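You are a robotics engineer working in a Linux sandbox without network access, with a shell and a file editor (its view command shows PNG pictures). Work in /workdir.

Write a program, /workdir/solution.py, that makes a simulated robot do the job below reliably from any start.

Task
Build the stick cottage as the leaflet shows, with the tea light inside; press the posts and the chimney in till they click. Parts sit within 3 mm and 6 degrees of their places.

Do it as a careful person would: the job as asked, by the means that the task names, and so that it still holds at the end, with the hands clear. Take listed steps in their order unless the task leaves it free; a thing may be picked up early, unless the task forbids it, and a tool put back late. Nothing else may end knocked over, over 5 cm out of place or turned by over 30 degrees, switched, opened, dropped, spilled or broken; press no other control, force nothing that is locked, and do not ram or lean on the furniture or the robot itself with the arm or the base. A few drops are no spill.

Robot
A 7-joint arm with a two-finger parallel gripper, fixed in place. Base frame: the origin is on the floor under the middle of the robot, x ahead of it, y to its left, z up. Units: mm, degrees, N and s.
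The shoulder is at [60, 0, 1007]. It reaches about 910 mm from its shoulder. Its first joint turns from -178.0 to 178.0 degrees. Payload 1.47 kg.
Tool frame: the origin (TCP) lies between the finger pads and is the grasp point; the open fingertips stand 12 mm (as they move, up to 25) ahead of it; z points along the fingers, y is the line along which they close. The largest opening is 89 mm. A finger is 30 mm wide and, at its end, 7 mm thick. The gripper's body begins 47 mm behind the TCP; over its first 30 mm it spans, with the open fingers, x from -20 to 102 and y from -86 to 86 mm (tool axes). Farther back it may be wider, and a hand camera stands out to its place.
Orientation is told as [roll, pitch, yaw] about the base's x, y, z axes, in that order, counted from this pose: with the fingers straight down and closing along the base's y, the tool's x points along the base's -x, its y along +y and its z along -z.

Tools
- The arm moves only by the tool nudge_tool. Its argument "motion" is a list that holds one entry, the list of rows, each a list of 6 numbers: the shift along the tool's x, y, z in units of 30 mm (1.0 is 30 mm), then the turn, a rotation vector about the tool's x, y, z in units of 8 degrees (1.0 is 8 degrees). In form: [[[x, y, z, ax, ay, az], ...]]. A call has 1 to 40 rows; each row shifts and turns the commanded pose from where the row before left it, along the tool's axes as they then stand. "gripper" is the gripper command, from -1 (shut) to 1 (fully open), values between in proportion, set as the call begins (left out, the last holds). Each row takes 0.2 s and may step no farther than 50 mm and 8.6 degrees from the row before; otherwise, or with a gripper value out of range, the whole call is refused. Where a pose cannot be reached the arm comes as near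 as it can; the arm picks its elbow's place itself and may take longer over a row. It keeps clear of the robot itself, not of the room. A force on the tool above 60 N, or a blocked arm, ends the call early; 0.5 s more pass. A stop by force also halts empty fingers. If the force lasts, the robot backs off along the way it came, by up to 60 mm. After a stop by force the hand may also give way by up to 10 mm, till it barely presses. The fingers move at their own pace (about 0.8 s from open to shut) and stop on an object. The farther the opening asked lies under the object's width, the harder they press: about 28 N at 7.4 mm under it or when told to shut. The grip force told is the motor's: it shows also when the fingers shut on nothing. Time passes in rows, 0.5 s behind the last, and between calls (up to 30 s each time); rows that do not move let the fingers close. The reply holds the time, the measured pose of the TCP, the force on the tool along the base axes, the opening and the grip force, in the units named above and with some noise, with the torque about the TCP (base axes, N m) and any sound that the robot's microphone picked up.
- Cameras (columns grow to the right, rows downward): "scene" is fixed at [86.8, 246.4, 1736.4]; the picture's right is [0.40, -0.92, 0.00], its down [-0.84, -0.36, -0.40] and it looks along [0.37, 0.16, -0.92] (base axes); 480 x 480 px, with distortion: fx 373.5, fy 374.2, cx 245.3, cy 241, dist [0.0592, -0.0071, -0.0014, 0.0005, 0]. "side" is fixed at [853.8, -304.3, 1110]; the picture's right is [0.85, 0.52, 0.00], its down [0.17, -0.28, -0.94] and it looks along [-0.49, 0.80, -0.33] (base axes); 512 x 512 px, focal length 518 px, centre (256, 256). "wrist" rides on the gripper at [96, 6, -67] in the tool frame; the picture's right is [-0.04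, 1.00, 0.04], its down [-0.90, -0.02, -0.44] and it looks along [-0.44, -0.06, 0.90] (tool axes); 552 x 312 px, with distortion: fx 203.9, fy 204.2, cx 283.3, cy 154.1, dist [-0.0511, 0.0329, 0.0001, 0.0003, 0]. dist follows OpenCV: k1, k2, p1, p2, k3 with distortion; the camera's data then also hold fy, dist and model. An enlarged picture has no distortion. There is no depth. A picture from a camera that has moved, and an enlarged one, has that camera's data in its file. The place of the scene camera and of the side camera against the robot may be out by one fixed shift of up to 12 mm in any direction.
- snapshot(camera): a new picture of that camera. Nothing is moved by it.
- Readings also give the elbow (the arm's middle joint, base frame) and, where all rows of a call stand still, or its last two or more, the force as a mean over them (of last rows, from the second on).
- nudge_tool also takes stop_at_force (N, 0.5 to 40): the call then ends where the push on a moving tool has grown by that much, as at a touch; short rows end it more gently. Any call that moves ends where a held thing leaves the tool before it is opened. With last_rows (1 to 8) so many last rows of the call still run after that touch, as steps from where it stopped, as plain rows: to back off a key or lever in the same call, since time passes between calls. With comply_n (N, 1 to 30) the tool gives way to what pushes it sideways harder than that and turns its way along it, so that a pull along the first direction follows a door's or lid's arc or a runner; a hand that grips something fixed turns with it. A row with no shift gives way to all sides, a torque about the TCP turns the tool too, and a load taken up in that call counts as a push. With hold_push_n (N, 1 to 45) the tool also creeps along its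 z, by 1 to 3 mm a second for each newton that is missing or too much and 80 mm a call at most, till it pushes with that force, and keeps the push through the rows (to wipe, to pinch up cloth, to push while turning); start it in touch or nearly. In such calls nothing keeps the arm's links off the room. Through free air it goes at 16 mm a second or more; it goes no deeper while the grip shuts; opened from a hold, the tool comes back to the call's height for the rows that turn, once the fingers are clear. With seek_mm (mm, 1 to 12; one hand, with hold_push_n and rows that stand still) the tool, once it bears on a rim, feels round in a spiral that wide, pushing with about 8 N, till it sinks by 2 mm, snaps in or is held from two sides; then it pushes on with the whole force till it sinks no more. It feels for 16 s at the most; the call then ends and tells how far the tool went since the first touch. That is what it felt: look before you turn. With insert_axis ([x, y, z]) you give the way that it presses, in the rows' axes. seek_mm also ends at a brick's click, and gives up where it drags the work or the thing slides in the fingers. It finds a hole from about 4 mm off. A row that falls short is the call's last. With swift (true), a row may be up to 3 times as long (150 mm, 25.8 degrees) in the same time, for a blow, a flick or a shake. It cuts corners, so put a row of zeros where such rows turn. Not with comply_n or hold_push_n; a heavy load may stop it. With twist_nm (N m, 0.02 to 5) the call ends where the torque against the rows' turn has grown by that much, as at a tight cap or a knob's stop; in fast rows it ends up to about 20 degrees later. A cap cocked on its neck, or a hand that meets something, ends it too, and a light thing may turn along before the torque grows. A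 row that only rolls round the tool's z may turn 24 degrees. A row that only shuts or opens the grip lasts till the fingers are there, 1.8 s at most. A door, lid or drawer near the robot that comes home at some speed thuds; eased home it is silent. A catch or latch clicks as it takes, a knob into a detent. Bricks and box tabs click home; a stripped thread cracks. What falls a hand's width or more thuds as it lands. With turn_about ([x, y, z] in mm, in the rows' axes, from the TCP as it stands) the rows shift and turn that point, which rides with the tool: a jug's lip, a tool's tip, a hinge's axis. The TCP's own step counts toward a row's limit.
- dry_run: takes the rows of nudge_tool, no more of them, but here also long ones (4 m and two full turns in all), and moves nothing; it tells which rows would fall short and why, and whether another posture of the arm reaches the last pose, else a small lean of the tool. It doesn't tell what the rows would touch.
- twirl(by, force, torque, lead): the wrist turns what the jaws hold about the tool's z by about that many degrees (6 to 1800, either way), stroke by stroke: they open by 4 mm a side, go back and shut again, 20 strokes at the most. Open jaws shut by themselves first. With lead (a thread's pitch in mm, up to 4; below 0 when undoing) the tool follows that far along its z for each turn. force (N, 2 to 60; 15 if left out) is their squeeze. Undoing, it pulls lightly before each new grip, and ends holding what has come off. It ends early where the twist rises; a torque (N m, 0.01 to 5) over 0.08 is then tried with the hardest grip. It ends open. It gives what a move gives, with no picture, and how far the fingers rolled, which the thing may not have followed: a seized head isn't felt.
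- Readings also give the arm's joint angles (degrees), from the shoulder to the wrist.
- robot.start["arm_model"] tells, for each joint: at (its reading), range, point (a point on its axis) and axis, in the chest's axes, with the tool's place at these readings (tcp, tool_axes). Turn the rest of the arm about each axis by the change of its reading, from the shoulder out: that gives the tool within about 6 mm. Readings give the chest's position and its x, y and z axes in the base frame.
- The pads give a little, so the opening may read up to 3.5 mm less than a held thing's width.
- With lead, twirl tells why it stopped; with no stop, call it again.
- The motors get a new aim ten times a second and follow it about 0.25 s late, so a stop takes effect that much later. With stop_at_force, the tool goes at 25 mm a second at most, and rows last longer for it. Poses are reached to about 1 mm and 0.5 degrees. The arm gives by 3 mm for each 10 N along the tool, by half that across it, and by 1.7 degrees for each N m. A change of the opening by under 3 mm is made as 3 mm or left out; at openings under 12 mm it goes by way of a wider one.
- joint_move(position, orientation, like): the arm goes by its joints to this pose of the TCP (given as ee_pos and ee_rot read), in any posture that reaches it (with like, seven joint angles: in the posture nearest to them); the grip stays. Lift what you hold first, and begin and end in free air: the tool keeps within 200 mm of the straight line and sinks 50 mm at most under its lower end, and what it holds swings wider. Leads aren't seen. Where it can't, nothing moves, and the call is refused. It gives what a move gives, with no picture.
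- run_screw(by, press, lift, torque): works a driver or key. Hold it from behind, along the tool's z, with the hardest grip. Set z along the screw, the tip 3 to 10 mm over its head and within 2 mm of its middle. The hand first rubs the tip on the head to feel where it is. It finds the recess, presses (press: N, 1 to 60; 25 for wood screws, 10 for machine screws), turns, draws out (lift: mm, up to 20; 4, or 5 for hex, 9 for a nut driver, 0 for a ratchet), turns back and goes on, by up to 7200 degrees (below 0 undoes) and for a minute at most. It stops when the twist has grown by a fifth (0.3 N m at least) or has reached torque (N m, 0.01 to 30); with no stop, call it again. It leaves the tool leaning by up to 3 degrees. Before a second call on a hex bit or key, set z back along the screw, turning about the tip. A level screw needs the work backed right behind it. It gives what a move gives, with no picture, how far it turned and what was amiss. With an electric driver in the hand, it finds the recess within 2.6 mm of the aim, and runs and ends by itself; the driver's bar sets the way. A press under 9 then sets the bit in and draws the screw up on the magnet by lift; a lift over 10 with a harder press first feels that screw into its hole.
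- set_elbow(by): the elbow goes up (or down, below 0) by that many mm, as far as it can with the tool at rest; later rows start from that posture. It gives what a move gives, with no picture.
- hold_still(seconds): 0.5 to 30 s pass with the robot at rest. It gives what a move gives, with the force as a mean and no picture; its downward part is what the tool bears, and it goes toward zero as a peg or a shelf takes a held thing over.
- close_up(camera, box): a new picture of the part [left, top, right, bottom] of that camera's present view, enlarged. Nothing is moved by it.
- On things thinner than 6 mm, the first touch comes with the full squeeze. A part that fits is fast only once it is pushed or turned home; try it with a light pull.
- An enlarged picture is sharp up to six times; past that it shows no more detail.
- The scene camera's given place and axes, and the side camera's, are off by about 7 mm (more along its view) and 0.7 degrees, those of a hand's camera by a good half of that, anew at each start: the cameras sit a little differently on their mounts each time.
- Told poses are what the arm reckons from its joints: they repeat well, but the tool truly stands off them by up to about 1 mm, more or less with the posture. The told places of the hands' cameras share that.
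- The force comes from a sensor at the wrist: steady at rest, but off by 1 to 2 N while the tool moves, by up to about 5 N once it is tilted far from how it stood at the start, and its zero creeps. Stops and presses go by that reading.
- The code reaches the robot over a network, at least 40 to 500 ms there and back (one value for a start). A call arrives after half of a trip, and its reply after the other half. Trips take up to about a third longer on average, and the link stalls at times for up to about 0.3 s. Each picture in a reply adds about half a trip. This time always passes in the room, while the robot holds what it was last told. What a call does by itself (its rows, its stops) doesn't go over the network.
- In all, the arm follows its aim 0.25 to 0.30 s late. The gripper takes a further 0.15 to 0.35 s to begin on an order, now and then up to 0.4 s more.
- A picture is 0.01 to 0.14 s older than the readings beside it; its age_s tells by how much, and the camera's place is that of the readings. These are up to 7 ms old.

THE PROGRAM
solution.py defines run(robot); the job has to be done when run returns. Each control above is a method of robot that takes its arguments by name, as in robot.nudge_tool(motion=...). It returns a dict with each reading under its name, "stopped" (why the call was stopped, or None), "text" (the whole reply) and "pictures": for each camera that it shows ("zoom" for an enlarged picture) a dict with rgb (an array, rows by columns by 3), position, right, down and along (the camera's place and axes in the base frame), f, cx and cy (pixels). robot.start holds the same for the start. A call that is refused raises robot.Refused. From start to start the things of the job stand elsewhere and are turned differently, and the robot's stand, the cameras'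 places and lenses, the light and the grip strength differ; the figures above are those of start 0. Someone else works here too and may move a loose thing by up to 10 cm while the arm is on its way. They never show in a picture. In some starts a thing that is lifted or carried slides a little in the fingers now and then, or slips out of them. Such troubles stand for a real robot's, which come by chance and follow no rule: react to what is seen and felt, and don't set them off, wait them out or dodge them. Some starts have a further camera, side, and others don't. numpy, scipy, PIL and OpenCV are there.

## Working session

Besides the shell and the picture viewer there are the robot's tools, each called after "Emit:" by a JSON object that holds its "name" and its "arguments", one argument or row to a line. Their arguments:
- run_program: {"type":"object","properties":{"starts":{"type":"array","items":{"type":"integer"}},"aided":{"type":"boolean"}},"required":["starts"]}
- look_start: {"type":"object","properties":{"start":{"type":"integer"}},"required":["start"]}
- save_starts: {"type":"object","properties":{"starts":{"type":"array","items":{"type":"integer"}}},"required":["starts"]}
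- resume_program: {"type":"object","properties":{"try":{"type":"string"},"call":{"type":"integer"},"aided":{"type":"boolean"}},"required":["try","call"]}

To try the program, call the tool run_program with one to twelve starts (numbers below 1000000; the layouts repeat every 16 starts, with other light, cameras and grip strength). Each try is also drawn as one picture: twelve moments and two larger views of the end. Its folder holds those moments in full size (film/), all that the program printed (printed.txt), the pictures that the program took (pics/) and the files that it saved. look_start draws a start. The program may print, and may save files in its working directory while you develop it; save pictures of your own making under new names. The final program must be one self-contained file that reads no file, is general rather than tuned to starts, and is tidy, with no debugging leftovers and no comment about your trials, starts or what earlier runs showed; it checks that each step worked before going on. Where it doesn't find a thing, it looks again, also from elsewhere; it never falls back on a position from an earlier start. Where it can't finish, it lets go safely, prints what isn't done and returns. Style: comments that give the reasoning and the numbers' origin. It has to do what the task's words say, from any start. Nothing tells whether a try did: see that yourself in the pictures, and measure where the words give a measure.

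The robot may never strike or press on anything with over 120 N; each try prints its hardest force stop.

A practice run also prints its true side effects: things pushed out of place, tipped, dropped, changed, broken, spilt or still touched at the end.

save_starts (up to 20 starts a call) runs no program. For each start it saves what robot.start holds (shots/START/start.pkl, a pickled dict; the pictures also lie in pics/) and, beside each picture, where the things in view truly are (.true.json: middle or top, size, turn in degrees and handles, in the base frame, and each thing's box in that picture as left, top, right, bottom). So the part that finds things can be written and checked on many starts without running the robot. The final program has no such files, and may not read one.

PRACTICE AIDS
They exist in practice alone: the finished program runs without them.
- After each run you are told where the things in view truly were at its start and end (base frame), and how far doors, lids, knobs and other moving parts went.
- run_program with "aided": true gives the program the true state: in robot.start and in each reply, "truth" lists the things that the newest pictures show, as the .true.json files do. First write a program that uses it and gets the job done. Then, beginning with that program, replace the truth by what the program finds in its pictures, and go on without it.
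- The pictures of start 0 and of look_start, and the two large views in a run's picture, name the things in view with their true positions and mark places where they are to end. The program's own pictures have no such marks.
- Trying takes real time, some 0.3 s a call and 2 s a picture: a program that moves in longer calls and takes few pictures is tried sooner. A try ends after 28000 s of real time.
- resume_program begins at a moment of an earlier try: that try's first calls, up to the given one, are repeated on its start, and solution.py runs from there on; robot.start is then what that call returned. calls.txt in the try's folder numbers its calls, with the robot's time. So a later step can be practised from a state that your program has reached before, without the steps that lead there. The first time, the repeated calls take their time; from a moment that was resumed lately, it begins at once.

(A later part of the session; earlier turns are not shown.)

```bash
cd /workdir && cat src/10_geometry.py src/15_debug.py src/20_models.py src/25_kinds.py
```

```text
import itertools
from dataclasses import dataclass
from functools import cached_property, lru_cache

import cv2
import numpy as np
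from scipy.optimize import least_squares
from scipy.spatial import ConvexHull, cKDTree
from scipy.spatial.transform import Rotation

# ----------------------------------------------------------------------------
# Geometry. Poses are 4 x 4 matrices; lengths are in mm, angles in degrees.
# ----------------------------------------------------------------------------

EX, EY, UP = np.eye(3)
inv, norm = np.linalg.inv, np.linalg.norm


def unit(v):
    v = np.asarray(v, float)
    return v / np.maximum(norm(v, axis=-1, keepdims=True), 1e-12)


def pose(position=(0, 0, 0), axes=np.eye(3)):
    T = np.eye(4)
    T[:3, :3], T[:3, 3] = axes, position
    return T


def shift(x, y, z):
    return pose((x, y, z))


def turn(x, y, z):
    """The pure rotation with this rotation vector."""
    return pose(axes=cv2.Rodrigues(np.radians([float(x), y, z]))[0])


def rotvec(T):
    return Rotation.from_matrix(T[:3, :3]).as_rotvec(degrees=True)


def apply(T, points):
    return np.asarray(points, float) @ T[:3, :3].T + T[:3, 3]


def nudged(T, step):
    """T shifted by step[:3] and turned about its origin by step[3:], both in the outer axes."""
    return pose(T[:3, 3] + step[:3], (turn(*step[3:]) @ T)[:3, :3])


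def offset(A, B):
    """The step for which nudged(A, step) is B."""
    return np.r_[B[:3, 3] - A[:3, 3], rotvec(B[:3, :3] @ A[:3, :3].T)]


def gap(A, B):
    """Distance and angle between two poses."""
    step = offset(A, B)
    return norm(step[:3]), norm(step[3:])


def angle(a, b):
    return np.degrees(np.arccos(np.clip(unit(a) @ unit(b), -1, 1)))


def heading(v):
    return np.degrees(np.arctan2(v[1], v[0]))


def raised(T, height):
    return shift(0, 0, height) @ T


def box(x, y, z):
    """A box's corners. Each argument is a (low, high) span or a half size."""
    return np.array(list(itertools.product(*[(-a, a) if np.isscalar(a) else a for a in (x, y, z)])), float)


def lathe(*rings, sides=24):
    """Corners of a round body about z from (radius, height) pairs."""
    a = np.arange(sides) * 2 * np.pi / sides
    return np.vstack([np.c_[r * np.cos(a), r * np.sin(a), np.full(sides, float(z))] for r, z in rings])


def oblong(x, y, z):
    """A level rectangle, anticlockwise, from its half sizes and height."""
    return np.array([[-x, -y, z], [x, -y, z], [x, y, z], [-x, y, z]], float)


class Shape:
    """A rigid thing: convex solids (colour, corners) and the rims of its dark holes and grooves
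    (colour around the hole, corners running anticlockwise as seen from outside)."""

    def __init__(self, solids, rims=(), scale=1.0):
        self.solids = [np.asarray(corners, float) * scale for _, corners in solids]
        self.colours = np.array([colour for colour, _ in solids])
        self.corners = np.vstack(self.solids)
        self.hull = self.corners[ConvexHull(self.corners).vertices]
        self.low, self.high = self.corners.min(0), self.corners.max(0)
        self.middle = (self.low + self.high) / 2
        self.radius = norm(self.corners - self.middle, axis=1).max()
        planes, edges, self.triangles = [], [], []
        for colour, corners in zip(self.colours, self.solids):
            hull = ConvexHull(corners)
            faces, face = np.unique(hull.equations.round(4) + 0.0, axis=0, return_inverse=True)
            planes.append(faces)
            self.triangles.extend(corners[hull.simplices])
            for i, k in itertools.product(range(len(face)), range(3)):
                j = hull.neighbors[i, k]
                if i < j and face[i] != face[j]:
                    a, b = corners[np.delete(hull.simplices[i], k)]
                    edges.append((a, b, faces[face[i], :3], faces[face[j], :3], colour, False))
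        for colour, rim in rims:
            rim = rim * scale
            normal = unit(np.cross(rim[1] - rim[0], rim[2] - rim[1]))
            for a, b in zip(rim, np.roll(rim, -1, 0)):
                edges.append((a, b, normal, unit(np.cross(normal, b - a)), colour, True))
        self.planes = np.vstack(planes)
        self.first_plane = np.cumsum([0] + [len(p) for p in planes[:-1]])
        self.edges = [np.array(column) for column in zip(*edges)]

    def depth(self, points):
        """How far the points lie outside (negative: inside); a lower bound near corners."""
        heights = points @ self.planes[:, :3].T + self.planes[:, 3]
        return np.maximum.reduceat(heights, self.first_plane, axis=1).min(1)

    def cast(self, eye, rays):
        """Distance to the first hit of each ray (inf for none) and the colour there."""
        rate = rays @ self.planes[:, :3].T
        rate[np.abs(rate) < 1e-9] = 1e-9
        t = -(self.planes[:, :3] @ eye + self.planes[:, 3]) / rate
        enter = np.maximum.reduceat(np.where(rate < 0, t, 0), self.first_plane, axis=1)
        leave = np.minimum.reduceat(np.where(rate > 0, t, np.inf), self.first_plane, axis=1)
        enter[enter >= leave] = np.inf
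        return enter.min(1), self.colours[enter.argmin(1)]

    @cached_property
    def skin(self):
        """Points some 4 mm apart all over the surface, for clearance checks."""
        points = [self.corners]
        for a, b, c in self.triangles:
            n = int(max(norm(b - a), norm(c - a), norm(c - b)) / 3) + 1
            i, j = np.triu_indices(n + 1)
            points.append(a + np.outer(i / n, b - a) + np.outer(1 - j / n, c - a))
        points = np.vstack(points)
        return np.vstack([points[np.unique(np.floor(points / 4), axis=0, return_index=True)[1]], self.hull])


import time, pickle, traceback
np.set_printoptions(suppress=True, linewidth=250, precision=2)
_LOG = None
_N = [0, time.time()]
def note(*a):
    if _LOG is None:
        if globals().get('VERBOSE'): print(*a)
    else:
        _LOG.write(' '.join(('%.2f' % x) if isinstance(x, float) else str(x) for x in a) + '\n'); _LOG.flush()
_USUAL = {'stopped','text','time_s','ee_pos','ee_rot','wrist_force','ft_torque','width','gripper_force','joint angles','elbow',"joints allow a turn about the tool's z of",'chest position','chest axes','truth','pictures','mean force','arm_model'}
def note_reply(arm, r):
    note('      .%d t%.0f/%.0f' % (getattr(arm.robot,'n',0), r['time_s'], time.time() - _N[1]), r['ee_pos'], r['ee_rot'], 'F', arm.force.round(1), 'w', r['width'], 'q', [int(v) for v in r['joint angles']], (r['stopped'] or '')[:150], {k: v for k, v in r.items() if k not in _USUAL and not k.startswith('stopped')} or '')
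def note_picture(arm, r):
    p = dict(r['pictures']['zoom'])
    if _LOG is not None:
        p['rgb'] = cv2.imencode('.jpg', np.ascontiguousarray(p['rgb']), [1, 97, cv2.IMWRITE_JPEG_SAMPLING_FACTOR, cv2.IMWRITE_JPEG_SAMPLING_FACTOR_444])[1]
        keep('pic', n=_N[0], pic=p, tool=arm.tool, w=arm.opening, C=arm.correction, B=arm.balance, truth=r.get('truth'))
        note('      pic', _N[0]); _N[0] += 1
def keep(what, **k):
    if _LOG is not None:
        with open('log.pkl', 'ab') as f: pickle.dump(dict(k, what=what, at=_N[0]), f)
class Counted:
    def __init__(s, r):
        global _LOG
        _LOG = open('log.txt', 'w')
        s._r = r; s.n = 0; s.start = r.start; s.Refused = r.Refused
    def __getattr__(s, k):
        s.n += 1
        return getattr(s._r, k)


# ----------------------------------------------------------------------------
# The kit and the hand. Sizes were measured on enlarged pictures and hold for a
# baseboard of 190 x 220; the whole kit is scaled by the baseboard that is seen.
# ----------------------------------------------------------------------------

SOCKETS = [(-60, 88), (60, 88), (-60, -32), (60, -32)]
RECESS = (0, 28)
SLOTS = [(-52, -92), (52, -92)]


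def baseboard_shape(scale):
    """Origin: the middle of the top; y runs from the garden path to the back."""
    rims = [oblong(5.3, 5.3, 0) + (*at, 0) for at in SOCKETS] + [oblong(30.6, 2.6, 0) + (*at, 0) for at in SLOTS]
    rims.append(lathe((19, 0)) + (*RECESS, 0))
    return Shape([("green", box(95, 110, (-12, 0))), ("wood", box(95, 110, (-16, -12))),
                  ("wood", box(13, (-110, -37), (-1, 0.1)))], [("green", rim) for rim in rims], scale)


def holders_shape(scale):
    """The holders on the grey kit board (880 x 320 x 9). Origin: the middle of the board's top."""
    wood = [box(6, span, (0, 20)) + (x + end, y, 0) for x in (-350, -200) for y in (0, 110)
            for end in (-48, 48) for span in ((-9.6, -1.6), (1.6, 9.6))]
    wood += [box(12, 12, (0, 12)) + (x, -115, 0) for x in (-346, -284, -222, -160)]
    wood += [box(36, 9, (0, 10)) + (365, y, 0) for y in (-90, 10)]
    wood += [box(5, 30, (0, 6)) + (x, 20, 0) for x in (-100.5, 100.5)]
    wood += [box(30, 5, (0, 6)) + (0, y, 0) for y in (-95.5, 135.5)]
    wood.append(lathe((10, 0), (10, 12), sides=12) + (245, -105, 0))
    return Shape([("wood", corners) for corners in wood], scale=scale)


def post_shape(scale):
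    """Origin: the shoulder above the tenon. A groove runs up each side and opens out at the top."""
    solids = [("wood", box(8, 8, (0, 79))),
              ("wood", np.vstack([oblong(3.8, 3.8, -10), box(5, 5, (-7.6, 0))])),
              ("wood", lathe((2.6, 79), (1.8, 90), (0.9, 94), sides=10))]
    prong = np.vstack([box((1.5, 8), (1.5, 8), (79, 79)), box((3.8, 8), (3.8, 8), (85, 85))])
    groove = np.array([[8, -1.5, 2], [8, 1.5, 2], [8, 1.5, 77], [8, -1.5, 77]])
    quarters = [turn(0, 0, a) for a in (0, 90, 180, 270)]
    return Shape(solids + [("wood", apply(Q, prong)) for Q in quarters],
                 [("wood", apply(Q, groove)) for Q in quarters], scale)


def slab(profile, thickness):
    """An (x, z) profile given a thickness along y."""
    return np.array([(x, y, z) for x, z in profile for y in (-thickness / 2, thickness / 2)], float)


def arc(x, z, radius, start, points=7):
    return [(x + radius * np.cos(a), z + radius * np.sin(a)) for a in np.radians(np.linspace(0, 180, points) + start)]


def stick(row):
    """A round-ended craft stick, 113.2 x 13.2 x 2.4, lying along x in that row of a stack."""
    z = 13.2 * (row + 0.5)
    return slab(arc(50, z, 6.6, -90) + arc(-50, z, 6.6, 90), 2.4)


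def panel_shape(colour, scale):
    """Origin: the middle of the lower edge. Six round-ended sticks and two battens; both faces are alike."""
    solids = [(colour, stick(row)) for row in range(6)]
    solids += [(colour, box((x - 3, x + 3), 2.6, (0, 76))) for x in (-36, 36)]
    if colour == "yellow":
        solids.append(("brown", slab([(-15, 0), (15, 0)] + arc(0, 42, 15, 0), 6)))
    if colour == "teal":
        solids.append(("white", box(18.7, 2.2, (20.5, 58))))
    return Shape(solids, scale=scale)


def roof_shape(scale):
    """Origin: the middle of the underside; the ridge runs along y."""
    solids = [("wood", box(76, 70, (0, 3))), ("yellow", slab([(-75, 3), (75, 3), (0, 55.5)], 108)),
              ("brown", box(7, 56, (52, 71)))]
    slope = shift(76, 0, 3) @ turn(0, -55, 0) @ shift(1.1, 0, 0) @ turn(0, 0, 90)
    solids += [("red", apply(slope, stick(row)) * (side, 1, 1)) for row in range(7) for side in (-1, 1)]
    rims = [("wood", lathe((3, 3), sides=12) + (x, y, 0)) for x in (-60, 60) for y in (-60, 60)]
    return Shape(solids, rims + [("brown", lathe((3.3, 71), sides=12))], scale)


def chimney_shape(scale):
    """Origin: the shoulder above the peg."""
    return Shape([("orange", lathe((8, 0), (8, 22))), ("orange", lathe((9.8, 21), (9.8, 25))),
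                  ("wood", lathe((1.5, -9), (3, -6), (3, 0), sides=12))], scale=scale)


def light_shape(scale):
    """Origin: the middle of the underside."""
    return Shape([("white", lathe((17, 0), (18, 1), (18, 19), (17, 20))),
                  ("wood", lathe((2.5, 20), (4.5, 26), (0.7, 37), sides=12))], scale=scale)


def fence_shape(scale):
    """Origin: the middle of the lower edge. Four pickets on a bevelled foot, and a rail."""
    solids = [("white", np.vstack([oblong(29, 1, 0), box(30, 2, (2.5, 15))])), ("white", box(30, 2, (29.5, 33.5)))]
    solids += [("white", slab([(x - 5, 14), (x + 5, 14)] + arc(x, 42, 5, 0), 2.4)) for x in (-24, -8, 8, 24)]
    return Shape(solids, scale=scale)


def fingertip(opening):
    """How far the fingertips stand ahead of the TCP: they swing on links of 55 mm."""
    return np.sqrt(55 ** 2 - (opening / 2 - 9) ** 2) - 30


def finger_boxes(opening):
    """Pad, its backing, its joint and two steps of the outer link, for both fingers (tool frame)."""
    y, tip = opening / 2, fingertip(opening)
    one = [box(15.5, (y, y + 6.5), (tip - 40, tip)), box(8, (y + 6, y + 13.5), (tip - 45, tip - 8)),
           box(15, (y + 3, y + 17), (tip - 75, tip - 39)), box(9, (y + 13, y + 27), (tip - 75, tip - 44)),
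           box(9, (y + 25, y + 51 - y / 5), (min(-75, tip - 105), tip - 54))]
    return one + [corners * (1, -1, 1) for corners in one]


# The rest of the hand: the housing (two steps), the block on its back, the camera, its stalk (two steps), the wrist.
HAND_BODY = [box(28, 51, (-85, -47)), box(37, 51, (-150, -85)), box((-56, -30), 18, (-122, -77)),
             box((70, 112), 19, (-104, -61)), box((35, 62), 7, (-130, -100)), box((60, 85), 7, (-115, -85)),
             box(45, 52, (-290, -150))]


@lru_cache(maxsize=32)
def finger_shape(opening):
    return Shape([("black", corners) for corners in finger_boxes(opening)])


@lru_cache(maxsize=32)
def hand_boxes(opening):
    """Middles and half sizes of the hand's boxes, and points along their edges (tool frame)."""
    boxes = np.array(finger_boxes(opening) + HAND_BODY)
    middles, halves = boxes.mean(1), np.ptp(boxes, axis=1) / 2
    grid = np.array(list(itertools.product((-1, -0.5, 0, 0.5, 1), repeat=3)))
    edges = grid[np.sum(np.abs(grid) == 1, axis=1) >= 2]
    return middles, halves, (middles[:, None] + halves[:, None] * edges).reshape(-1, 3)


@dataclass
class Grip:
    """A way to hold a part. The hand may come from any side round the closing axis."""
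    anchor: tuple     # the point that should lie between the pads
    axis: np.ndarray  # the fingers close along this
    width: float
    bite: float       # how far the fingertips should pass the anchor
    least: float      # how far within a pad's edges the anchor has to lie at least
    cost: float = 0.0


@dataclass
class Kind:
    colour: str       # the paint by which it is spotted
    folds: int        # it looks the same at so many turns about its z
    rests: list       # how else than upright it can lie on a level top
    grips: list
    entry: float      # how far it goes into its seat
    clicks: bool = False

    @cached_property
    def spins(self):
        return [turn(0, 0, 360 * i / self.folds) for i in range(self.folds)]


ROUND = 24
ON_SIDE, ON_HEAD = turn(90, 0, 0), turn(180, 0, 0)
POST = Kind("wood", 4, [ON_SIDE], [Grip((0, 0, 70), EY, 16, 14, 2)], 10, clicks=True)
LIGHT = Kind("white", ROUND, [ON_SIDE, turn(136, 0, 0)], [Grip((0, 0, 16), EY, 36, 5, 1)], 12)
ROOF = Kind("red", 2, [ON_SIDE, turn(0, 135, 0)], [Grip((0, 0, 64), EX, 14, 5, 1)], 9)
CHIMNEY = Kind("orange", ROUND, [ON_SIDE, ON_HEAD], [Grip((0, 0, 21), EY, 19, 12, 2)], 9, clicks=True)
FENCE = Kind("white", 2, [ON_SIDE], [Grip((0, 0, 33), EY, 4, 8, 2), Grip((0, 0, 32), EX, 60, 8, 0.5, 30)], 12)


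def panel_kind(colour):
    # Between the battens and over the window and door, the faces are flat.
    return Kind(colour, 2, [ON_SIDE], [Grip((0, 0, 71), EY, 2.4, 10, 4)], 83)
```

```bash
cd /workdir && cat src/30_vision.py src/40_arm.py
```

```text
# ----------------------------------------------------------------------------
# Pictures, and fitting shapes to the edges in them.
# ----------------------------------------------------------------------------

# Hue (degrees) and saturation spans of the kit's paints, generous for changes of light.
PAINTS = {"green": (85, 160, 0.25, 1.1), "teal": (168, 203, 0.35, 1.1), "pink": (310, 346, 0.35, 1.1),
          "red": (348, 373, 0.55, 1.1), "orange": (12, 35, 0.62, 1.1), "yellow": (38, 60, 0.6, 1.1),
          "wood": (24, 50, 0.22, 0.64), "brown": (10, 35, 0.42, 0.76)}


def ramp(x, zero, one):
    return np.clip((x - zero) / (one - zero), 0, 1)


class View:
    """An enlarged picture (free of distortion) with its camera's place."""

    def __init__(self, picture, correction=np.eye(4), balance=1.0, hand=()):
        self.rgb = cv2.GaussianBlur(np.float32(np.asarray(picture["rgb"]) * balance), (0, 0), 0.7)
        axes = np.array([picture["right"], picture["down"], picture["along"]], float).T
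        self.told = pose(picture["position"], Rotation.from_matrix(axes).as_matrix())
        self.camera = self.told @ correction
        self.f = picture["f"]
        self.centre = np.array([picture["cx"], picture["cy"]]) - 0.5   # told from the first pixel's corner
        self.size = np.array(self.rgb.shape[1::-1])
        self.hand = list(hand)   # (shape, pose) of what rides on the arm and may hide things
        self.masks = {}

    @property
    def eye(self):
        return self.camera[:3, 3]

    def project(self, points):
        local = (points - self.eye) @ self.camera[:3, :3]
        return self.f * local[..., :2] / np.maximum(local[..., 2:], 1) + self.centre

    def rays(self, pixels):
        flat = (np.atleast_2d(pixels) - self.centre) / self.f
        return unit(np.c_[flat, np.ones(len(flat))] @ self.camera[:3, :3].T)

    def on_level(self, pixels, z):
        rays = self.rays(pixels)
        return self.eye + rays * (z - self.eye[2]) / np.minimum(rays[:, 2:], -1e-3)

    def holds(self, pixels, margin=0):
        return np.all((pixels >= margin) & (pixels <= self.size - 1 - margin), axis=-1)

    def grain(self, point):
        """The size of a pixel at that point, in mm."""
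        return norm(point - self.eye) / self.f

    def silhouette(self, solids):
        image = np.zeros(self.rgb.shape[:2], np.uint8)
        for corners in solids:
            if np.min((corners - self.eye) @ self.camera[:3, 2]) > 5:
                cv2.fillConvexPoly(image, cv2.convexHull(self.project(corners).round().astype(np.int32)), 1)
        return image > 0

    def mask(self, colour):
        """How much each pixel looks like that paint, from 0 to 1."""
        if colour not in self.masks:
            hue, sat, value = cv2.split(cv2.cvtColor(self.rgb, cv2.COLOR_RGB2HSV))
            if colour == "black":
                like = ramp(value, 85, 60)
            elif colour == "white":
                blue = (self.rgb[..., 2] - self.rgb[..., 0]) / (value + 1)   # 0.1 on the grey kit board
                like = ramp(sat, 0.2, 0.1) * ramp(blue, 0.075, 0.045) * ramp(value, 50, 70)
            else:
                low, high, pale, deep = PAINTS[colour]
                away = np.abs((hue - (low + high) / 2 + 180) % 360 - 180) - (high - low) / 2
                like = (ramp(away, 3, -3) * ramp(sat, pale - 0.05, pale + 0.05)
                        * ramp(sat, deep + 0.05, deep - 0.05) * ramp(value, 12, 28))
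            self.masks[colour] = like.astype(np.float32)
        return self.masks[colour]


def sample(image, pixels):
    """Interpolated values at a 2-D array of pixel positions."""
    pieces = np.array_split(np.float32(pixels), len(pixels) // 30000 + 1)   # remap takes 32767 rows at most
    return np.concatenate([cv2.remap(image, p, None, cv2.INTER_LINEAR, borderMode=cv2.BORDER_REPLICATE) for p in pieces])


def first_hits(things, eye, points):
    """Along the sight lines to the points: distance, colour and index of the first thing met."""
    rays = unit(points - eye)
    nearest, colour, which = np.full(len(rays), np.inf), np.full(len(rays), "", "U8"), np.full(len(rays), -1)
    for i, (shape, T) in enumerate(things):
        near = np.flatnonzero(norm(np.cross(rays, apply(T, shape.middle) - eye), axis=1) <= shape.radius)
        if len(near):
            t, c = shape.cast(apply(inv(T), eye), rays[near] @ T[:3, :3])
            won = t < nearest[near]
            nearest[near[won]], colour[near[won]], which[near[won]] = t[won], c[won], i
    return nearest, colour, which


@dataclass
class Outline:
    """Points on a shape's edges that show in a view."""
    points: np.ndarray    # in the shape's frame
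    normals: np.ndarray   # in the picture, pointing off the material
    colours: np.ndarray
    rims: np.ndarray


def outline(view, shape, T, others=(), spacing=5):
    """Where the shape should show against another colour, and its holes' rims."""
    a, b, n1, n2, colours, rims = shape.edges
    eye = apply(inv(T), view.eye)
    facing1, facing2 = (np.sum(n * unit(eye - a), axis=1) for n in (n1, n2))
    shown = np.flatnonzero(np.where(rims, facing1 > 0.25, facing1 * facing2 < 0))
    lengths = np.minimum(norm(view.project(apply(T, a[shown])) - view.project(apply(T, b[shown])), axis=1), 2000)
    ends = np.cumsum(lengths)
    marks = np.arange(spacing / 2, ends[-1], spacing)
    k = np.searchsorted(ends, marks)
    e = shown[k]
    local = b[e] + (a[e] - b[e]) * ((ends[k] - marks) / lengths[k])[:, None]
    inside = view.holds(view.project(apply(T, local)), 3)
    local, e = local[inside], e[inside]
    out = unit(np.cross(b[e] - a[e], local - eye))
    out *= np.sign(np.sum(out * np.where(rims[e, None], n2[e], n1[e] + n2[e]), axis=1))[:, None]
    points, out = apply(T, local), out @ T[:3, :3].T
    distance = norm(points - view.eye, axis=1)
    aside = out * (1.5 * distance / view.f)[:, None]   # a pixel and a half
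    things = [(shape, T), *others, *view.hand]
    _, within, owner = first_hits(things, view.eye, points - aside / 2)
    reach, beyond, _ = first_hits(things, view.eye, points + aside)
    clear = first_hits(things, view.eye, points + aside / 30)[0] > distance - 0.5
    keep = clear & (owner == 0) & (within == colours[e]) & (rims[e] | (beyond != colours[e])) & (reach > distance - 6)
    normals = unit((out @ view.camera[:3, :3])[:, :2])
    return Outline(local[keep], normals[keep], colours[e][keep], rims[e][keep])


def find_edges(view, line, T, reach):
    """For each outline point the likeliest edge within reach (pixels) across it, and how good it is."""
    start = view.project(apply(T, line.points))
    steps = np.arange(-np.ceil(reach) - 2, np.ceil(reach) + 2.1, 0.5)
    probes = start[:, None] + steps[:, None] * line.normals[:, None]
    rgb = sample(view.rgb, probes)
    change = np.gradient(rgb, 0.5, axis=1)
    slope = np.where(line.rims[:, None], np.maximum(-change[..., 1], 0) * 1.5, norm(change, axis=2))
    like = np.zeros(slope.shape)
    for colour in set(line.colours):
        rows = line.colours == colour
        like[rows] = sample(view.mask(colour), probes[rows])
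    mid, before, after = slope[:, 4:-4], slope[:, 3:-5], slope[:, 5:-3]
    contrast = mid / (rgb[:, 4:-4].max(2) + 30)
    # The paint has to show just inside the edge and, except at a rim, to end there.
    paint = np.maximum(like[:, :-8], like[:, 2:-6]) * (1 - np.where(line.rims, 0, 0.75)[:, None] * like[:, 8:])
    quality = ((mid >= before) & (mid > after)) * ramp(contrast, 0.015, 0.07) * (0.1 + 0.9 * paint)
    best = (quality * (1 + contrast) * (1 - 0.5 * (steps[4:-4] / np.ceil(reach)) ** 2)).argmax(1)
    rows = np.arange(len(best))
    m, lo, hi = mid[rows, best], before[rows, best], after[rows, best]
    along = steps[4:-4][best] + np.clip(0.25 * (hi - lo) / np.maximum(2 * m - lo - hi, 1e-6), -0.25, 0.25)
    return start + along[:, None] * line.normals, quality[rows, best]


def fit(shape, T, views, others=(), slack=(5, 5, 5, 5, 5, 5), reaches=(4, 2, 1, 0.6), prior=None):
    """Move the shape until its outline lies on the edges in all views.

    slack is how far the pose may be expected to lie from the prior (the first guess by
    default) and reaches are the search distances in mm, round by round. Gives the pose and
    the share of the outline that has a fitting edge within 0.4 mm or a pixel."""
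    prior = T if prior is None else prior
    stiffness = np.diag(1 / np.square(slack, dtype=float))
    share = 0.0
    for reach in reaches:
        seen = []
        for view in views:
            grain = view.grain(apply(T, shape.middle))
            line = outline(view, shape, T, others, spacing=max(3, shape.radius / grain / 35))
            if len(line.points) > 5:
                seen.append((view, line, grain, *find_edges(view, line, T, max(2.5, reach / grain))))
        if not seen:
            return T, 0.0
        for softness in (0.6, 0.4, 0.25, 0.25):
            normal, push = stiffness.copy(), -stiffness @ offset(prior, T)
            good = total = 0
            for view, line, grain, found, quality in seen:
                points = apply(T, line.points)
                pixels = view.project(points)
                miss = np.sum((found - pixels) * line.normals, axis=1) * grain
                depth = (points - view.eye) @ view.camera[:3, 2]
                pull = np.c_[line.normals * view.f, -np.sum(line.normals * (pixels - view.centre), axis=1)]
                pull = pull * (grain / depth)[:, None] @ view.camera[:3, :3].T
                J = np.c_[pull, np.radians(np.cross(points - T[:3, 3], pull))]
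                # Neighbouring points err alike, so each counts as if it were good to 0.7 mm only.
                weight = quality / (1 + (miss / max(softness * reach, 0.5 * grain)) ** 2) ** 2 / 0.7 ** 2
                normal += J.T @ (J * weight[:, None])
                push += J.T @ (weight * miss)
                good += np.sum(np.minimum(2 * quality, 1) * (np.abs(miss) < max(0.4, grain)))
                total += len(miss)
            T, share = nudged(T, np.linalg.solve(normal, push)), good / (total + 15)
    return T, share


# ----------------------------------------------------------------------------
# The arm: its kinematics, and the robot's controls in terms of poses.
# ----------------------------------------------------------------------------

HAND_DOWN = np.diag([-1.0, 1, -1])   # the tool's axes at zero roll, pitch and yaw
FULL_OPENING = 89.0
ROW_UNITS = np.array([30, 30, 30, 8, 8, 8.0])
MOST_ROWS = 40


class Mishap(Exception):
    """Something went otherwise than planned; the step in hand has to be thought over."""


class NoWay(Mishap):
    """The arm can't get where it should without touching something."""


def hand_facing(azimuth):
    """The tool's axes with the fingers straight down and the camera's side toward that azimuth."""
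    return turn(0, 0, azimuth + 180)[:3, :3] @ HAND_DOWN


def line_to(start, goal, step=35.0, angle_step=7.0):
    """Poses along the straight way, one for each row."""
    whole = offset(start, goal)
    n = int(max(norm(whole[:3]) / step, norm(whole[3:]) / angle_step)) + 1
    return [nudged(start, whole * (i + 1) / n) for i in range(n)]


class Arm:
    def __init__(self, robot):
        self.robot = robot
        start, model = robot.start, robot.start["arm_model"]
        self.chest = pose(start["chest position"], np.array(start["chest axes"]).T)
        self.zero, self.pivots, self.hinges = (np.array(model[k], float) for k in ("at", "point", "axis"))
        self.zero_tool = pose(model["tcp"], np.array(model["tool_axes"]).T)
        self.shoulder = apply(self.chest, self.pivots[0])
        self.limits = np.array(model["range"], float) + (8, -8)   # room for corrections
        self.limits[3, 0] = 38   # the elbow is straight at 23 degrees, and the arm gives up some 11 before
        self.clicks = 0
        self.read(start)
        self.aim = self.tool   # the commanded pose, from which rows are counted
        self.lens = start["pictures"]["wrist"]
        self.mount = inv(self.tool) @ View(self.lens).told
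        self.correction = np.eye(4)   # from the wrist camera's told place to its true one
        self.balance = np.ones(3)     # gains that take out its colour cast

    def read(self, reply):
        self.tool = pose(reply["ee_pos"], Rotation.from_euler("xyz", reply["ee_rot"], True).as_matrix() @ HAND_DOWN)
        self.joints = np.array(reply["joint angles"], float)
        self.force = np.array(reply.get("mean force", reply["wrist_force"]), float)
        self.opening = float(reply["width"])
        self.stopped = reply["stopped"]
        self.clicks += "click" in reply["text"].lower()
        note_reply(self, reply)  #DBG

    def chain(self, joints):
        """The tool's pose, and each joint's place and axis, at these joint angles."""
        T, places, axes = self.chest, [], []
        for pivot, hinge, by in zip(self.pivots, self.hinges, np.radians(joints - self.zero)):
            places.append(T[:3, :3] @ pivot + T[:3, 3])
            axes.append(T[:3, :3] @ hinge)
            R = cv2.Rodrigues(hinge * by)[0]
            T = T @ pose(pivot - R @ pivot, R)
        return T @ self.zero_tool, np.array(places), np.array(axes)

    def posture(self, T):
        """Joint angles with the elbow up that give this pose, or None."""
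        wrist = T[:3, 3] - 247 * T[:3, 2] - self.shoulder   # the wrist's pivot lies 76 mm beside this point
        if not 260 < norm(wrist) < 722:
            return None
        for forearm_roll in (0, 80, -80):
            q = np.array([heading(wrist), 20, 0, 90, forearm_roll, 60, 0.0])
            q[6] = heading((inv(self.chain(q)[0]) @ T)[:3, 0])
            for _ in range(35):
                now, places, axes = self.chain(q)
                miss = offset(now, T)
                if norm(miss[:3]) < 0.3 and norm(miss[3:]) < 0.1:
                    q[[4, 6]] = (q[[4, 6]] + 180) % 360 - 180
                    if np.all((q >= self.limits[:, 0]) & (q <= self.limits[:, 1])) and abs(q[4]) < 135:
                        return q
                    break
                # A degree of turn counts as 4 mm. The upper arm's roll stays at zero: that is elbow up.
                J = np.c_[np.radians(np.cross(axes, now[:3, 3] - places)), 4 * axes].T * (np.arange(7) != 2)
                step = J.T @ np.linalg.solve(J @ J.T + 0.02 * np.eye(6), miss * (1, 1, 1, 4, 4, 4))
                q += step * min(1, 25 / np.abs(step).max())
                q[3] = max(q[3], 30)
        return None

    def rows(self, poses):
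        rows, last = [], self.aim
        for T in poses:
            step = inv(last) @ T
            rows.append((np.r_[step[:3, 3], rotvec(step)] / ROW_UNITS).tolist())
            last = T
        return rows

    def can_follow(self, poses):
        sparse = poses[::-1][::len(poses) // MOST_ROWS + 1][::-1]
        text = self.robot.dry_run(motion=[self.rows(sparse)])["text"]
        note('   dry:', text[:200]) if 'short' in text else None  #DBG
        return "would fall short: row" not in text

    def follow(self, poses, rest=1, opening=None, touch=None, loaded=False):
        """Run through the poses. Gives True if a touch of that many newtons, as asked for, ended the move."""
        extra = {} if opening is None else {"gripper": float(np.clip(2 * opening / FULL_OPENING - 1, -1, 1))}
        if touch is not None:
            extra["stop_at_force"] = float(touch)
        poses = list(poses) + [poses[-1]] * rest
        for first in range(0, len(poses), MOST_ROWS):
            batch = poses[first:first + MOST_ROWS]
            self.read(self.robot.nudge_tool(motion=[self.rows(batch)], **extra))
            # Counting the next rows from the measured pose makes up for this move's small miss.
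            # Under load the arm stands off its aim by design, and that must not be made up for.
            self.aim = batch[-1] if loaded and not self.stopped else self.tool
            if touch is not None and "as much as was asked" in (self.stopped or ""):
                return True
            distance, turned = gap(batch[-1], self.tool)
            if self.stopped or not loaded and (distance > 7 or turned > 3):
                raise Mishap(self.stopped or "the arm fell short of its aim")
        return False

    def move(self, goal, step=35.0, **how):
        return self.follow(line_to(self.aim, goal, step), **how)

    def set_opening(self, opening):
        # The fingers begin up to 0.75 s late and take 0.8 s for the whole way; a call lasts 0.5 s past its rows.
        self.follow([self.aim], rest=2 + int(abs(opening - self.opening) / 20), opening=opening)

    def push(self, limit, lowest):
        """From a light touch, push straight down in small steps until a click, that force or that height
        of the TCP; then ease off. Gives True if the force was reached."""
        start, zero, clicks, drift = self.tool, self.force, self.clicks, np.zeros(3)
        for _ in range(30):
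            force = self.force - zero
            if force[2] > limit or self.clicks > clicks or self.tool[2, 3] < lowest:
                break
            # As the arm bends, the hand would wander and tip: follow the sideways force, and keep the hand's bearing.
            aside = np.clip(force, -8, 8) * (1, 1, 0)
            drift += 0.04 * aside
            down = np.clip((limit + 2 - force[2]) / 1.8, 1, 3.5)   # it gives by 1 mm for 1.8 N
            step = np.r_[drift + 0.12 * aside - down * UP, offset(self.tool, start)[3:]]
            self.follow([nudged(self.aim, step)], rest=2, loaded=True)
        reached = self.force[2] - zero[2] > limit
        self.move(self.tool, step=8)
        return reached

    def swing(self, goal, posture):
        """Go by the joints, in free air."""
        angles = Rotation.from_matrix(goal[:3, :3] @ HAND_DOWN).as_euler("xyz", True)
        try:
            self.read(self.robot.joint_move(position=goal[:3, 3].tolist(), orientation=angles.tolist(),
                                            like=posture.tolist()))
        except self.robot.Refused as refusal:
            raise NoWay(str(refusal)) from refusal
        self.aim = self.tool
        if self.stopped:
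            raise Mishap(self.stopped)

    def enlarge(self, low=(0, 0), high=(1, 1)):
        """A new wrist picture of the part between these shares of the whole view's width and height."""
        size = np.tile(self.lens["rgb"].shape[1::-1], 2)
        reply = self.robot.close_up(camera="wrist", box=[int(round(v)) for v in np.r_[low, high] * size])
        note_picture(self, reply)  #DBG
        fingers = [(finger_shape(round(self.opening)), self.tool)]
        return View(reply["pictures"]["zoom"], self.correction, self.balance, fingers)

    def look(self, points, margin=8.0):
        """A wrist picture enlarged on these points, with a margin in mm."""
        size = np.array(self.lens["rgb"].shape[1::-1], float)
        local = apply(inv(self.tool @ self.mount @ self.correction), points)
        flat = np.clip(local[:, :2] / np.maximum(local[:, 2:], 20), -1.5, 1.5)
        r2 = np.sum(flat ** 2, axis=1, keepdims=True)
        k1, k2 = self.lens.get("dist", (0, 0))[:2]
        pixels = self.lens["f"] * flat * (1 + k1 * r2 + k2 * r2 ** 2) + (self.lens["cx"], self.lens["cy"])
        pad = margin * self.lens["f"] / max(local[:, 2].mean(), 50)
        low, high = np.clip((pixels.min(0) - pad) / size, 0, 1), np.clip((pixels.max(0) + pad) / size, 0, 1)
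        half = max(*(high - low), 1 / 6) / 2   # sharp up to six times
        middle = np.clip((low + high) / 2, half, 1 - half)
        return self.enlarge(middle - half, middle + half)

    def tiles(self):
        """Most of the view as four enlarged pictures: in the plain one thin parts lose their colour."""
        return [self.enlarge((x, y), (x + 0.43, y + 0.43)) for x in (0.08, 0.49) for y in (0, 0.4)]
```

```bash
cd /workdir && cat src/50_scene.py src/60_setup.py
```

```text
# ----------------------------------------------------------------------------
# What stands where, and how the hand gets about without touching it.
# ----------------------------------------------------------------------------


@dataclass(eq=False)
class Part:
    name: str
    shape: Shape
    kind: Kind = None
    pose: np.ndarray = None   # None while it isn't known where the part is
    seated: bool = False

    @property
    def middle(self):
        return apply(self.pose, self.shape.middle)

    @property
    def corners(self):
        return apply(self.pose, self.shape.hull)


class Scene:
    def __init__(self, base_pose, scale):
        self.scale = scale
        self.base = Part("baseboard", baseboard_shape(scale), pose=base_pose, seated=True)
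        self.kit = base_pose @ shift(0, -20 * scale, -16 * scale)   # stops hold the baseboard there
        self.holders = Part("holders", holders_shape(scale), pose=self.kit)
        self.levels = base_pose[2, 3] - scale * np.array([25, 16, 0])   # table, kit board, baseboard
        # In the order in which they are best looked for: large and plainly coloured ones first.
        stock = [(1, "roof", roof_shape(scale), ROOF)]
        stock += [(count, name, panel_shape(colour, scale), panel_kind(colour)) for count, name, colour in
                  ((1, "plain wall", "pink"), (2, "window panel", "teal"), (1, "door panel", "yellow"))]
        stock += [(1, "chimney", chimney_shape(scale), CHIMNEY), (1, "tea light", light_shape(scale), LIGHT),
                  (4, "post", post_shape(scale), POST), (2, "fence", fence_shape(scale), FENCE)]
        self.parts = [Part(*rest) for count, *rest in stock for _ in range(count)]
        # The leaflet leans back behind the kit board; this sheet lies before it wherever it stands there.
        x, z = (a.ravel() for a in np.meshgrid(np.arange(-320, 321, 10), np.arange(0, 291, 10)))
        leaflet = np.c_[x, 185 + 0.45 * z, z]
        # A wall stands at the table's left end, 650 from the kit's middle.
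        y, z = (a.ravel() for a in np.meshgrid(np.arange(-400, 401, 25), np.arange(0, 601, 25)))
        self.bounds = apply(self.kit, np.vstack([leaflet, np.c_[0 * y - 630, y, z]]))

    def floor(self, points, spread=0.0):
        """The height of the table, kit board or baseboard under each point."""
        height = np.full(len(points), self.levels[0])
        for T, half, level in ((self.kit, (440, 160), self.levels[1]), (self.base.pose, (95, 110), self.levels[2])):
            height[np.all(np.abs(apply(inv(T), points)[:, :2]) < self.scale * np.array(half) + spread, axis=1)] = level
        return height

    def in_work_area(self, points, margin=0.0):
        """Whether the points lie over the table about the kit, between its front edge and the leaflet."""
        x, y = apply(inv(self.kit), points)[:, :2].T
        return (np.abs(x) < 590 + margin) & (y > -205 - margin) & (y < np.where(np.abs(x) < 330, 168, 270) + margin)

    def things(self, *without):
        """(shape, pose) of all that is known, as it may hide things in a picture."""
        return [(p.shape, p.pose) for p in (self.base, self.holders, *self.parts)
                if p.pose is not None and p not in without]

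    def obstacles(self, *without):
        return np.vstack([self.bounds] + [apply(T, shape.skin) for shape, T in self.things(self.base, *without)])

    def floor_room(self, tool, opening):
        """How far the hand stays over the floor."""
        points = apply(tool, hand_boxes(round(opening))[2])
        return np.min(points[:, 2] - self.floor(points, spread=2.0))


def room(points, tool, opening, enough=15.0):
    """The distance between the hand and the nearest of the points, up to enough."""
    middles, halves, edges = hand_boxes(round(opening))
    points = points[points[:, 2] > (edges @ tool[2, :3]).min() + tool[2, 3] - enough]
    local = (points - tool[:3, 3]) @ tool[:3, :3]
    local = local[np.all((local > edges.min(0) - enough) & (local < edges.max(0) + enough), axis=1)]
    if not len(local):
        return enough
    outside = np.maximum(np.abs(local[:, None] - middles) - halves, 0)
    return min(enough, np.sqrt(np.einsum("ijk,ijk->ij", outside, outside).min()))


class Pilot:
    """Takes the hand, and what it holds, from place to place."""

    def __init__(self, arm, scene):
        self.arm, self.scene = arm, scene
        self.held, self.in_hand = None, None   # the part in the fingers and its pose in the tool frame

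    def crossing(self, start, goal, q_start, q_goal):
        """A straight way on which the hand turns as the joints would turn it, so that the wrist
        goes round on the side where it has room. It starts and ends gently."""
        shares = np.linspace(0, 1, 13)
        turns = [self.arm.chain(q_start + (q_goal - q_start) * share)[0] for share in shares]
        miss = offset(turns[0], start)[3:], offset(turns[-1], goal)[3:]
        marks = [pose(start[:3, 3] + (goal - start)[:3, 3] * share,
                      (turn(*(miss[0] * (1 - share) + miss[1] * share)) @ T)[:3, :3]) for share, T in zip(shares, turns)]
        rows = np.cumsum([0] + [max(d / 40, a / 7.5, 1e-3) for d, a in map(gap, marks, marks[1:])])
        n = int(rows[-1]) + 2
        paces = np.r_[0.5, np.ones(n - 2), 0.5]
        at = np.interp(np.cumsum(paces) / paces.sum() * rows[-1], rows, np.arange(13))
        return [nudged(marks[i], offset(marks[i], marks[i + 1]) * (a - i)) for a in at for i in [min(int(a), 11)]]

    def route(self, start, q_start, goal, opening, held=None, in_hand=None):
        """The lowest way (up, across, down) that passes 12 mm clear of everything, or None.
        Carrying low keeps a fall short, should the part slip out."""
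        scene, points = self.scene, self.scene.obstacles(held)
        tree = cKDTree(points) if held else None

        def clear(T, margin):
            if scene.floor_room(T, opening) < margin or room(points, T, opening) < margin:
                return False
            if not held:
                return True
            skin = apply(T @ in_hand, held.shape.skin[::3])
            return (np.min(skin[:, 2] - scene.floor(skin, spread=margin)) > 0.6 * margin
                    and tree.query(skin, distance_upper_bound=margin)[0].min() > 0.8 * margin)

        def column_clear(T, top):
            return all(room(points, raised(T, h), opening) > 2 for h in np.arange(12, top - T[2, 3], 12))

        lowest = max(start[2, 3], goal[2, 3])
        for level in np.arange(lowest, max(lowest + 1, scene.levels[0] + 380), 15):
            a, b = raised(start, level - start[2, 3]), raised(goal, level - goal[2, 3])
            q_a = q_start if level - start[2, 3] < 1 else self.arm.posture(a)
            q_b = self.arm.posture(b)
            if level == lowest and q_b is None:   # far out, the arm reaches less high: slope down to the goal
                b, q_b = goal, self.arm.posture(goal)
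            if level == lowest and q_a is None:
                a = start
            elif q_a is None:
                continue
            if q_b is None or not (clear(a, 10) and clear(b, 10)):
                continue
            across = self.crossing(a, b, q_start, q_b)
            dense = [T for p, q in zip([a] + across, across) for T in line_to(p, q, 12, 4)]
            if all(clear(T, 12) for T in dense[:-1]) and column_clear(start, a[2, 3]) and column_clear(goal, b[2, 3]):
                return line_to(start, a) + across + line_to(b, goal, 30)
        return None

    def way_to(self, goal, opening=None, onward=()):
        """A clear way that the arm can follow, and go on from through the onward poses; or None."""
        arm = self.arm
        way = self.route(arm.aim, arm.joints, goal, max(arm.opening, opening or 0), self.held, self.in_hand)
        note('   no route') if way is None else None  #DBG
        return way if way is not None and arm.can_follow(way + list(onward)) else None

    def go(self, goal, opening=None, onward=()):
        """Move to a pose in free air; the fingers take the opening on the way."""
        way = self.way_to(goal, opening, onward)
        if way is None:   # the elbow wanders from move to move, and may have to be set anew
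            self.go_round(goal, self.arm.opening)
            way = self.way_to(goal, opening, onward)
        if way is None:
            raise NoWay("there is no clear way for the arm")
        self.arm.follow(way, opening=opening)

    def go_round(self, goal, opening):
        """Take up the goal's posture by the joints, high over the kit and at an easy reach."""
        arm = self.arm

        def aloft(T):
            wrist = T[:3, 3] - 247 * T[:3, 2]
            for reach in (450, 550, 380, 620):
                spot = arm.shoulder + reach * unit((wrist - arm.shoulder) * (1, 1, 0)) + 247 * T[:3, 2]
                high = pose((*spot[:2], self.scene.levels[0] + 340), T[:3, :3])
                if (q := arm.posture(high)) is not None:
                    return high, q
            raise NoWay("there is no clear way for the arm")

        if arm.aim[2, 3] < self.scene.levels[0] + 320:
            way = self.route(arm.aim, arm.joints, aloft(arm.aim)[0], opening, self.held, self.in_hand)
            if way is None:
                raise NoWay("there is no clear way up for the arm")
            arm.follow(way, rest=0)
        arm.swing(*aloft(goal))

    def viewpoints(self, target, azimuth, elevation, distance, centred, facing):
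        """Clear poses that put the camera about there with the target in view, beside the fingers; best first."""
        arm, points = self.arm, self.scene.obstacles()
        # Slopes of the sight line in the tool's axes: the picture's middle lies at 0.49 toward the fingers.
        low, high = ((-0.55, -0.12), (-0.35, 0.12)) if centred else ((-0.62, -0.36), (-0.2, 0.36))
        for aside, higher, farther in ((0, 0, 1), (20, 5, 1), (-20, 5, 1), (0, 10, 1.25), (45, 8, 1.1), (-45, 8, 1.1),
                                       (0, 20, 1.5), (90, 10, 1.3), (-90, 10, 1.3), (180, 0, 1.4)):
            sight = -(turn(0, 0, azimuth + aside) @ turn(0, -elevation - higher, 0))[:3, 0]
            options = []
            for side in np.arange(0, 360, 45) + azimuth + aside if facing is None else [facing]:
                R = hand_facing(side)
                local = sight @ R
                wanted = R @ unit([*np.clip(local[:2] / local[2], low, high), 1])
                lean = angle(wanted, sight)
                R = turn(*(unit(np.cross(wanted, sight)) * lean))[:3, :3] @ R
                T = pose(target - sight * distance * farther - R @ arm.mount[:3, 3], R)
                if self.scene.floor_room(T, FULL_OPENING) > 20 and room(points, T, FULL_OPENING, 20) >= 20:
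                    if (q := arm.posture(T)) is not None and q[3] > 46:
                        options.append((np.abs(q - arm.joints).max() + 3 * lean, T))
            yield from (T for _, T in sorted(options, key=lambda option: option[0])[:2])

    def view_from(self, target, azimuth, elevation, distance, centred=False, facing=None):
        """Bring the camera to look at the target from about that side. Gives False if the arm can't."""
        for T in self.viewpoints(target, azimuth, elevation, distance, centred, facing):
            if (way := self.way_to(T, FULL_OPENING)) is not None:
                self.arm.follow(way, opening=FULL_OPENING)
                return True
        return False

    def look_round(self, centre, distance):
        """Wide views of a place from four sides, beginning on the side where the camera is."""
        views = []
        for aside in np.array([65, 150, -150, -65]) * (1 if self.arm.joints[6] < 0 else -1):
            if self.view_from(centre, self.outward(centre) + aside, 54, distance, centred=True):
                views += self.arm.tiles()
        return views

    def outward(self, point):
        """The azimuth from the robot to that point."""
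        return heading(point - self.arm.shoulder)


# ----------------------------------------------------------------------------
# Finding the baseboard, and setting the wrist camera right on it.
# ----------------------------------------------------------------------------

USUAL_SCALE = 0.955   # a first guess only: kits differ by a few percent


def largest_patch(view, colour):
    contours = cv2.findContours((view.mask(colour) > 0.5).astype(np.uint8), cv2.RETR_EXTERNAL, cv2.CHAIN_APPROX_NONE)[0]
    return max(contours, key=cv2.contourArea)[:, 0].astype(float) if contours else None


def spot_baseboard(view, shape):
    """The baseboard's pose from one view that shows all of it, or None."""
    patch = largest_patch(view, "green")
    if patch is None or len(patch) < 100:
        return None
    # Laid on any level plane the patch is a rectangle; its size there tells how far down the true plane is.
    level = view.on_level(patch, view.eye[2] - 300)
    middle, sides, yaw = cv2.minAreaRect(level[:, :2].astype(np.float32))
    stretch = np.sum((shape.high - shape.low)[:2]) / max(sum(sides), 1)
    middle = view.eye + (np.array([*middle, view.eye[2] - 300]) - view.eye) * stretch
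    fits = [fit(shape, pose(middle) @ turn(0, 0, yaw + quarter), [view], slack=(10, 10, 20, 1, 1, 5),
                reaches=(8, 4, 2, 1)) for quarter in (0, 90, 180, 270)]
    T, share = max(fits, key=lambda f: f[1])
    return T if share > 0.65 else None


def find_baseboard(arm):
    """Look down from high up: first toward the green that the scene camera shows, then all round."""
    size = arm.robot.start["pictures"]["scene"]["rgb"].shape
    overview = View(arm.robot.close_up(camera="scene", box=[0, 0, size[1], size[0]])["pictures"]["zoom"])
    patch = largest_patch(overview, "green")
    pixel = overview.size / 2 if patch is None else patch.mean(0)
    toward = heading(overview.on_level(pixel, arm.shoulder[2] - 260)[0] - arm.shoulder)   # at about a table's height
    shape = baseboard_shape(USUAL_SCALE)
    for aside, reach in itertools.product((0, -35, 35, -70, 70), (440, 330)):
        azimuth = toward + aside
        place = arm.shoulder + turn(0, 0, azimuth)[:3, 0] * reach + 120 * UP
        T = pose(place, hand_facing(azimuth)) @ turn(0, 20, 0)   # tipped so that the camera looks down
        if (q := arm.posture(T)) is None:
            continue
        try:
            arm.swing(T, q)
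        except NoWay:
            continue
        view = arm.enlarge()
        if (found := spot_baseboard(view, shape)) is not None:
            scene = Scene(pose(found[:3, 3]) @ turn(0, 0, heading(found[:3, 0])), USUAL_SCALE)
            arm.balance = colour_balance(view, scene)
            return scene
    raise Mishap("the baseboard is nowhere to be seen")


def colour_balance(view, scene):
    """Gains that give the kit board beside the baseboard its own bluish grey, as it shows next to white."""
    spots = [(x, y, 0) for x in range(-135, 136, 9) for y in range(-153, 154, 9) if abs(x) > 108 or y < -105]
    pixels = view.project(apply(scene.kit, np.array(spots) * scene.scale))
    colours = sample(view.rgb, pixels[view.holds(pixels)][None])[0]
    return np.array([0.935, 1, 1.04]) / np.median(colours / np.maximum(colours[:, 1:2], 1), axis=0)


def feel_lawn(pilot):
    """The baseboard's height, by a light touch with the shut fingertips where a picture shows bare lawn."""
    arm, scene = pilot.arm, pilot.scene
    view = arm.look(scene.base.corners)
    spots = apply(scene.base.pose, np.array([(0, 75, 0), (55, 28, 0), (-55, 28, 0)]) * scene.scale)
    bare = sample(view.mask("green"), view.project(spots[:, None] + lathe((7, 0), (14, 0), (21, 0)))).mean(1)
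    spot = spots[bare.argmax()]
    T = pose(spot + fingertip(0) * UP, hand_facing(pilot.outward(spot)))
    pilot.go(raised(T, 130), opening=0)
    arm.move(raised(T, 10))
    if not arm.move(raised(T, -8), step=2, touch=3):
        raise Mishap("the baseboard isn't felt where it is seen")
    height = arm.tool[2, 3] - fingertip(0)
    arm.move(raised(T, 130))
    return height


def calibrate(arm, guess):
    """The wrist camera's told place is some 4 mm out, and the sockets allow little more than 1. Views of
    the baseboard from all round and one touch give its true place, the baseboard's pose and the kit's scale."""
    pilot, shape, rough = Pilot(arm, guess), guess.base.shape, guess.base.pose
    outward, matches = pilot.outward(rough[:3, 3]), []
    # Turning the hand shows where the camera sits on it; shifting it unturned, sideways and up, shows the scale.
    # The distances keep the fingertips over the tallest parts, which aren't located yet.
    for facing, aside, elevation, distance in (
            (0, 180, 80, 430), (-110, 180, 70, 430), (-110, 180, 55, 300), (-110, -50, 50, 310), (0, -90, 50, 310),
            (0, 180, 58, 300), (0, 0, 65, 260), (0, 90, 50, 310), (110, 50, 50, 310), (110, 180, 55, 300),
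            (110, 180, 70, 430)):
        if not pilot.view_from(rough[:3, 3], outward + aside, elevation, distance, facing=outward + facing):
            continue
        view = arm.look(guess.base.corners, 18)
        T = spot_baseboard(view, shape)
        if T is not None:
            line = outline(view, shape, T, spacing=4)
            found, quality = find_edges(view, line, T, 2)
            matches.append((view, line, found, quality * view.grain(T[:3, 3])))
    if len(matches) < 5:
        raise Mishap("the baseboard shows too badly to measure it")
    # Unknowns, with how far each may be expected off: the baseboard's pose, the camera's, the scale,
    # and for each view what the arm's reckoning of its own pose is out by.
    spread = np.r_[30, 30, 30, 0.01, 0.01, 5, 4, 4, 4, 0.5, 0.5, 0.5, 0.05, ([0.4] * 3 + [0.06] * 3) * len(matches)]

    def misses(x, height):
        T, correction, rows = nudged(rough, x[:6]), nudged(np.eye(4), x[6:12]), []
        for (view, line, found, weight), error in zip(matches, x[13:].reshape(-1, 6)):
            view.camera = nudged(view.told, error) @ correction
            points = apply(T if height is None else raised(T, height - T[2, 3]), line.points * (1 + x[12]))
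            rows.append(np.sum((view.project(points) - found) * line.normals, axis=1) * weight)
        return np.r_[np.arcsinh(np.concatenate(rows) / 0.5), x / spread]   # false edges count for less

    def solve(x, height=None):
        x = least_squares(misses, x, x_scale=spread, args=(height,), ftol=1e-5).x
        if height is not None:
            x[2] = height - rough[2, 3]
        note('calibration', x[:13], 'scale', str(USUAL_SCALE * (1 + x[12]))[:6], 'mad', 0.3 * np.median(np.abs(misses(x, height))))  #DBG
        arm.correction = nudged(np.eye(4), x[6:12])
        return x, Scene(nudged(rough, x[:6]), USUAL_SCALE * (1 + x[12]))

    x, seen = solve(np.zeros(len(spread)))
    return solve(x, feel_lawn(Pilot(arm, seen)))[1]
```

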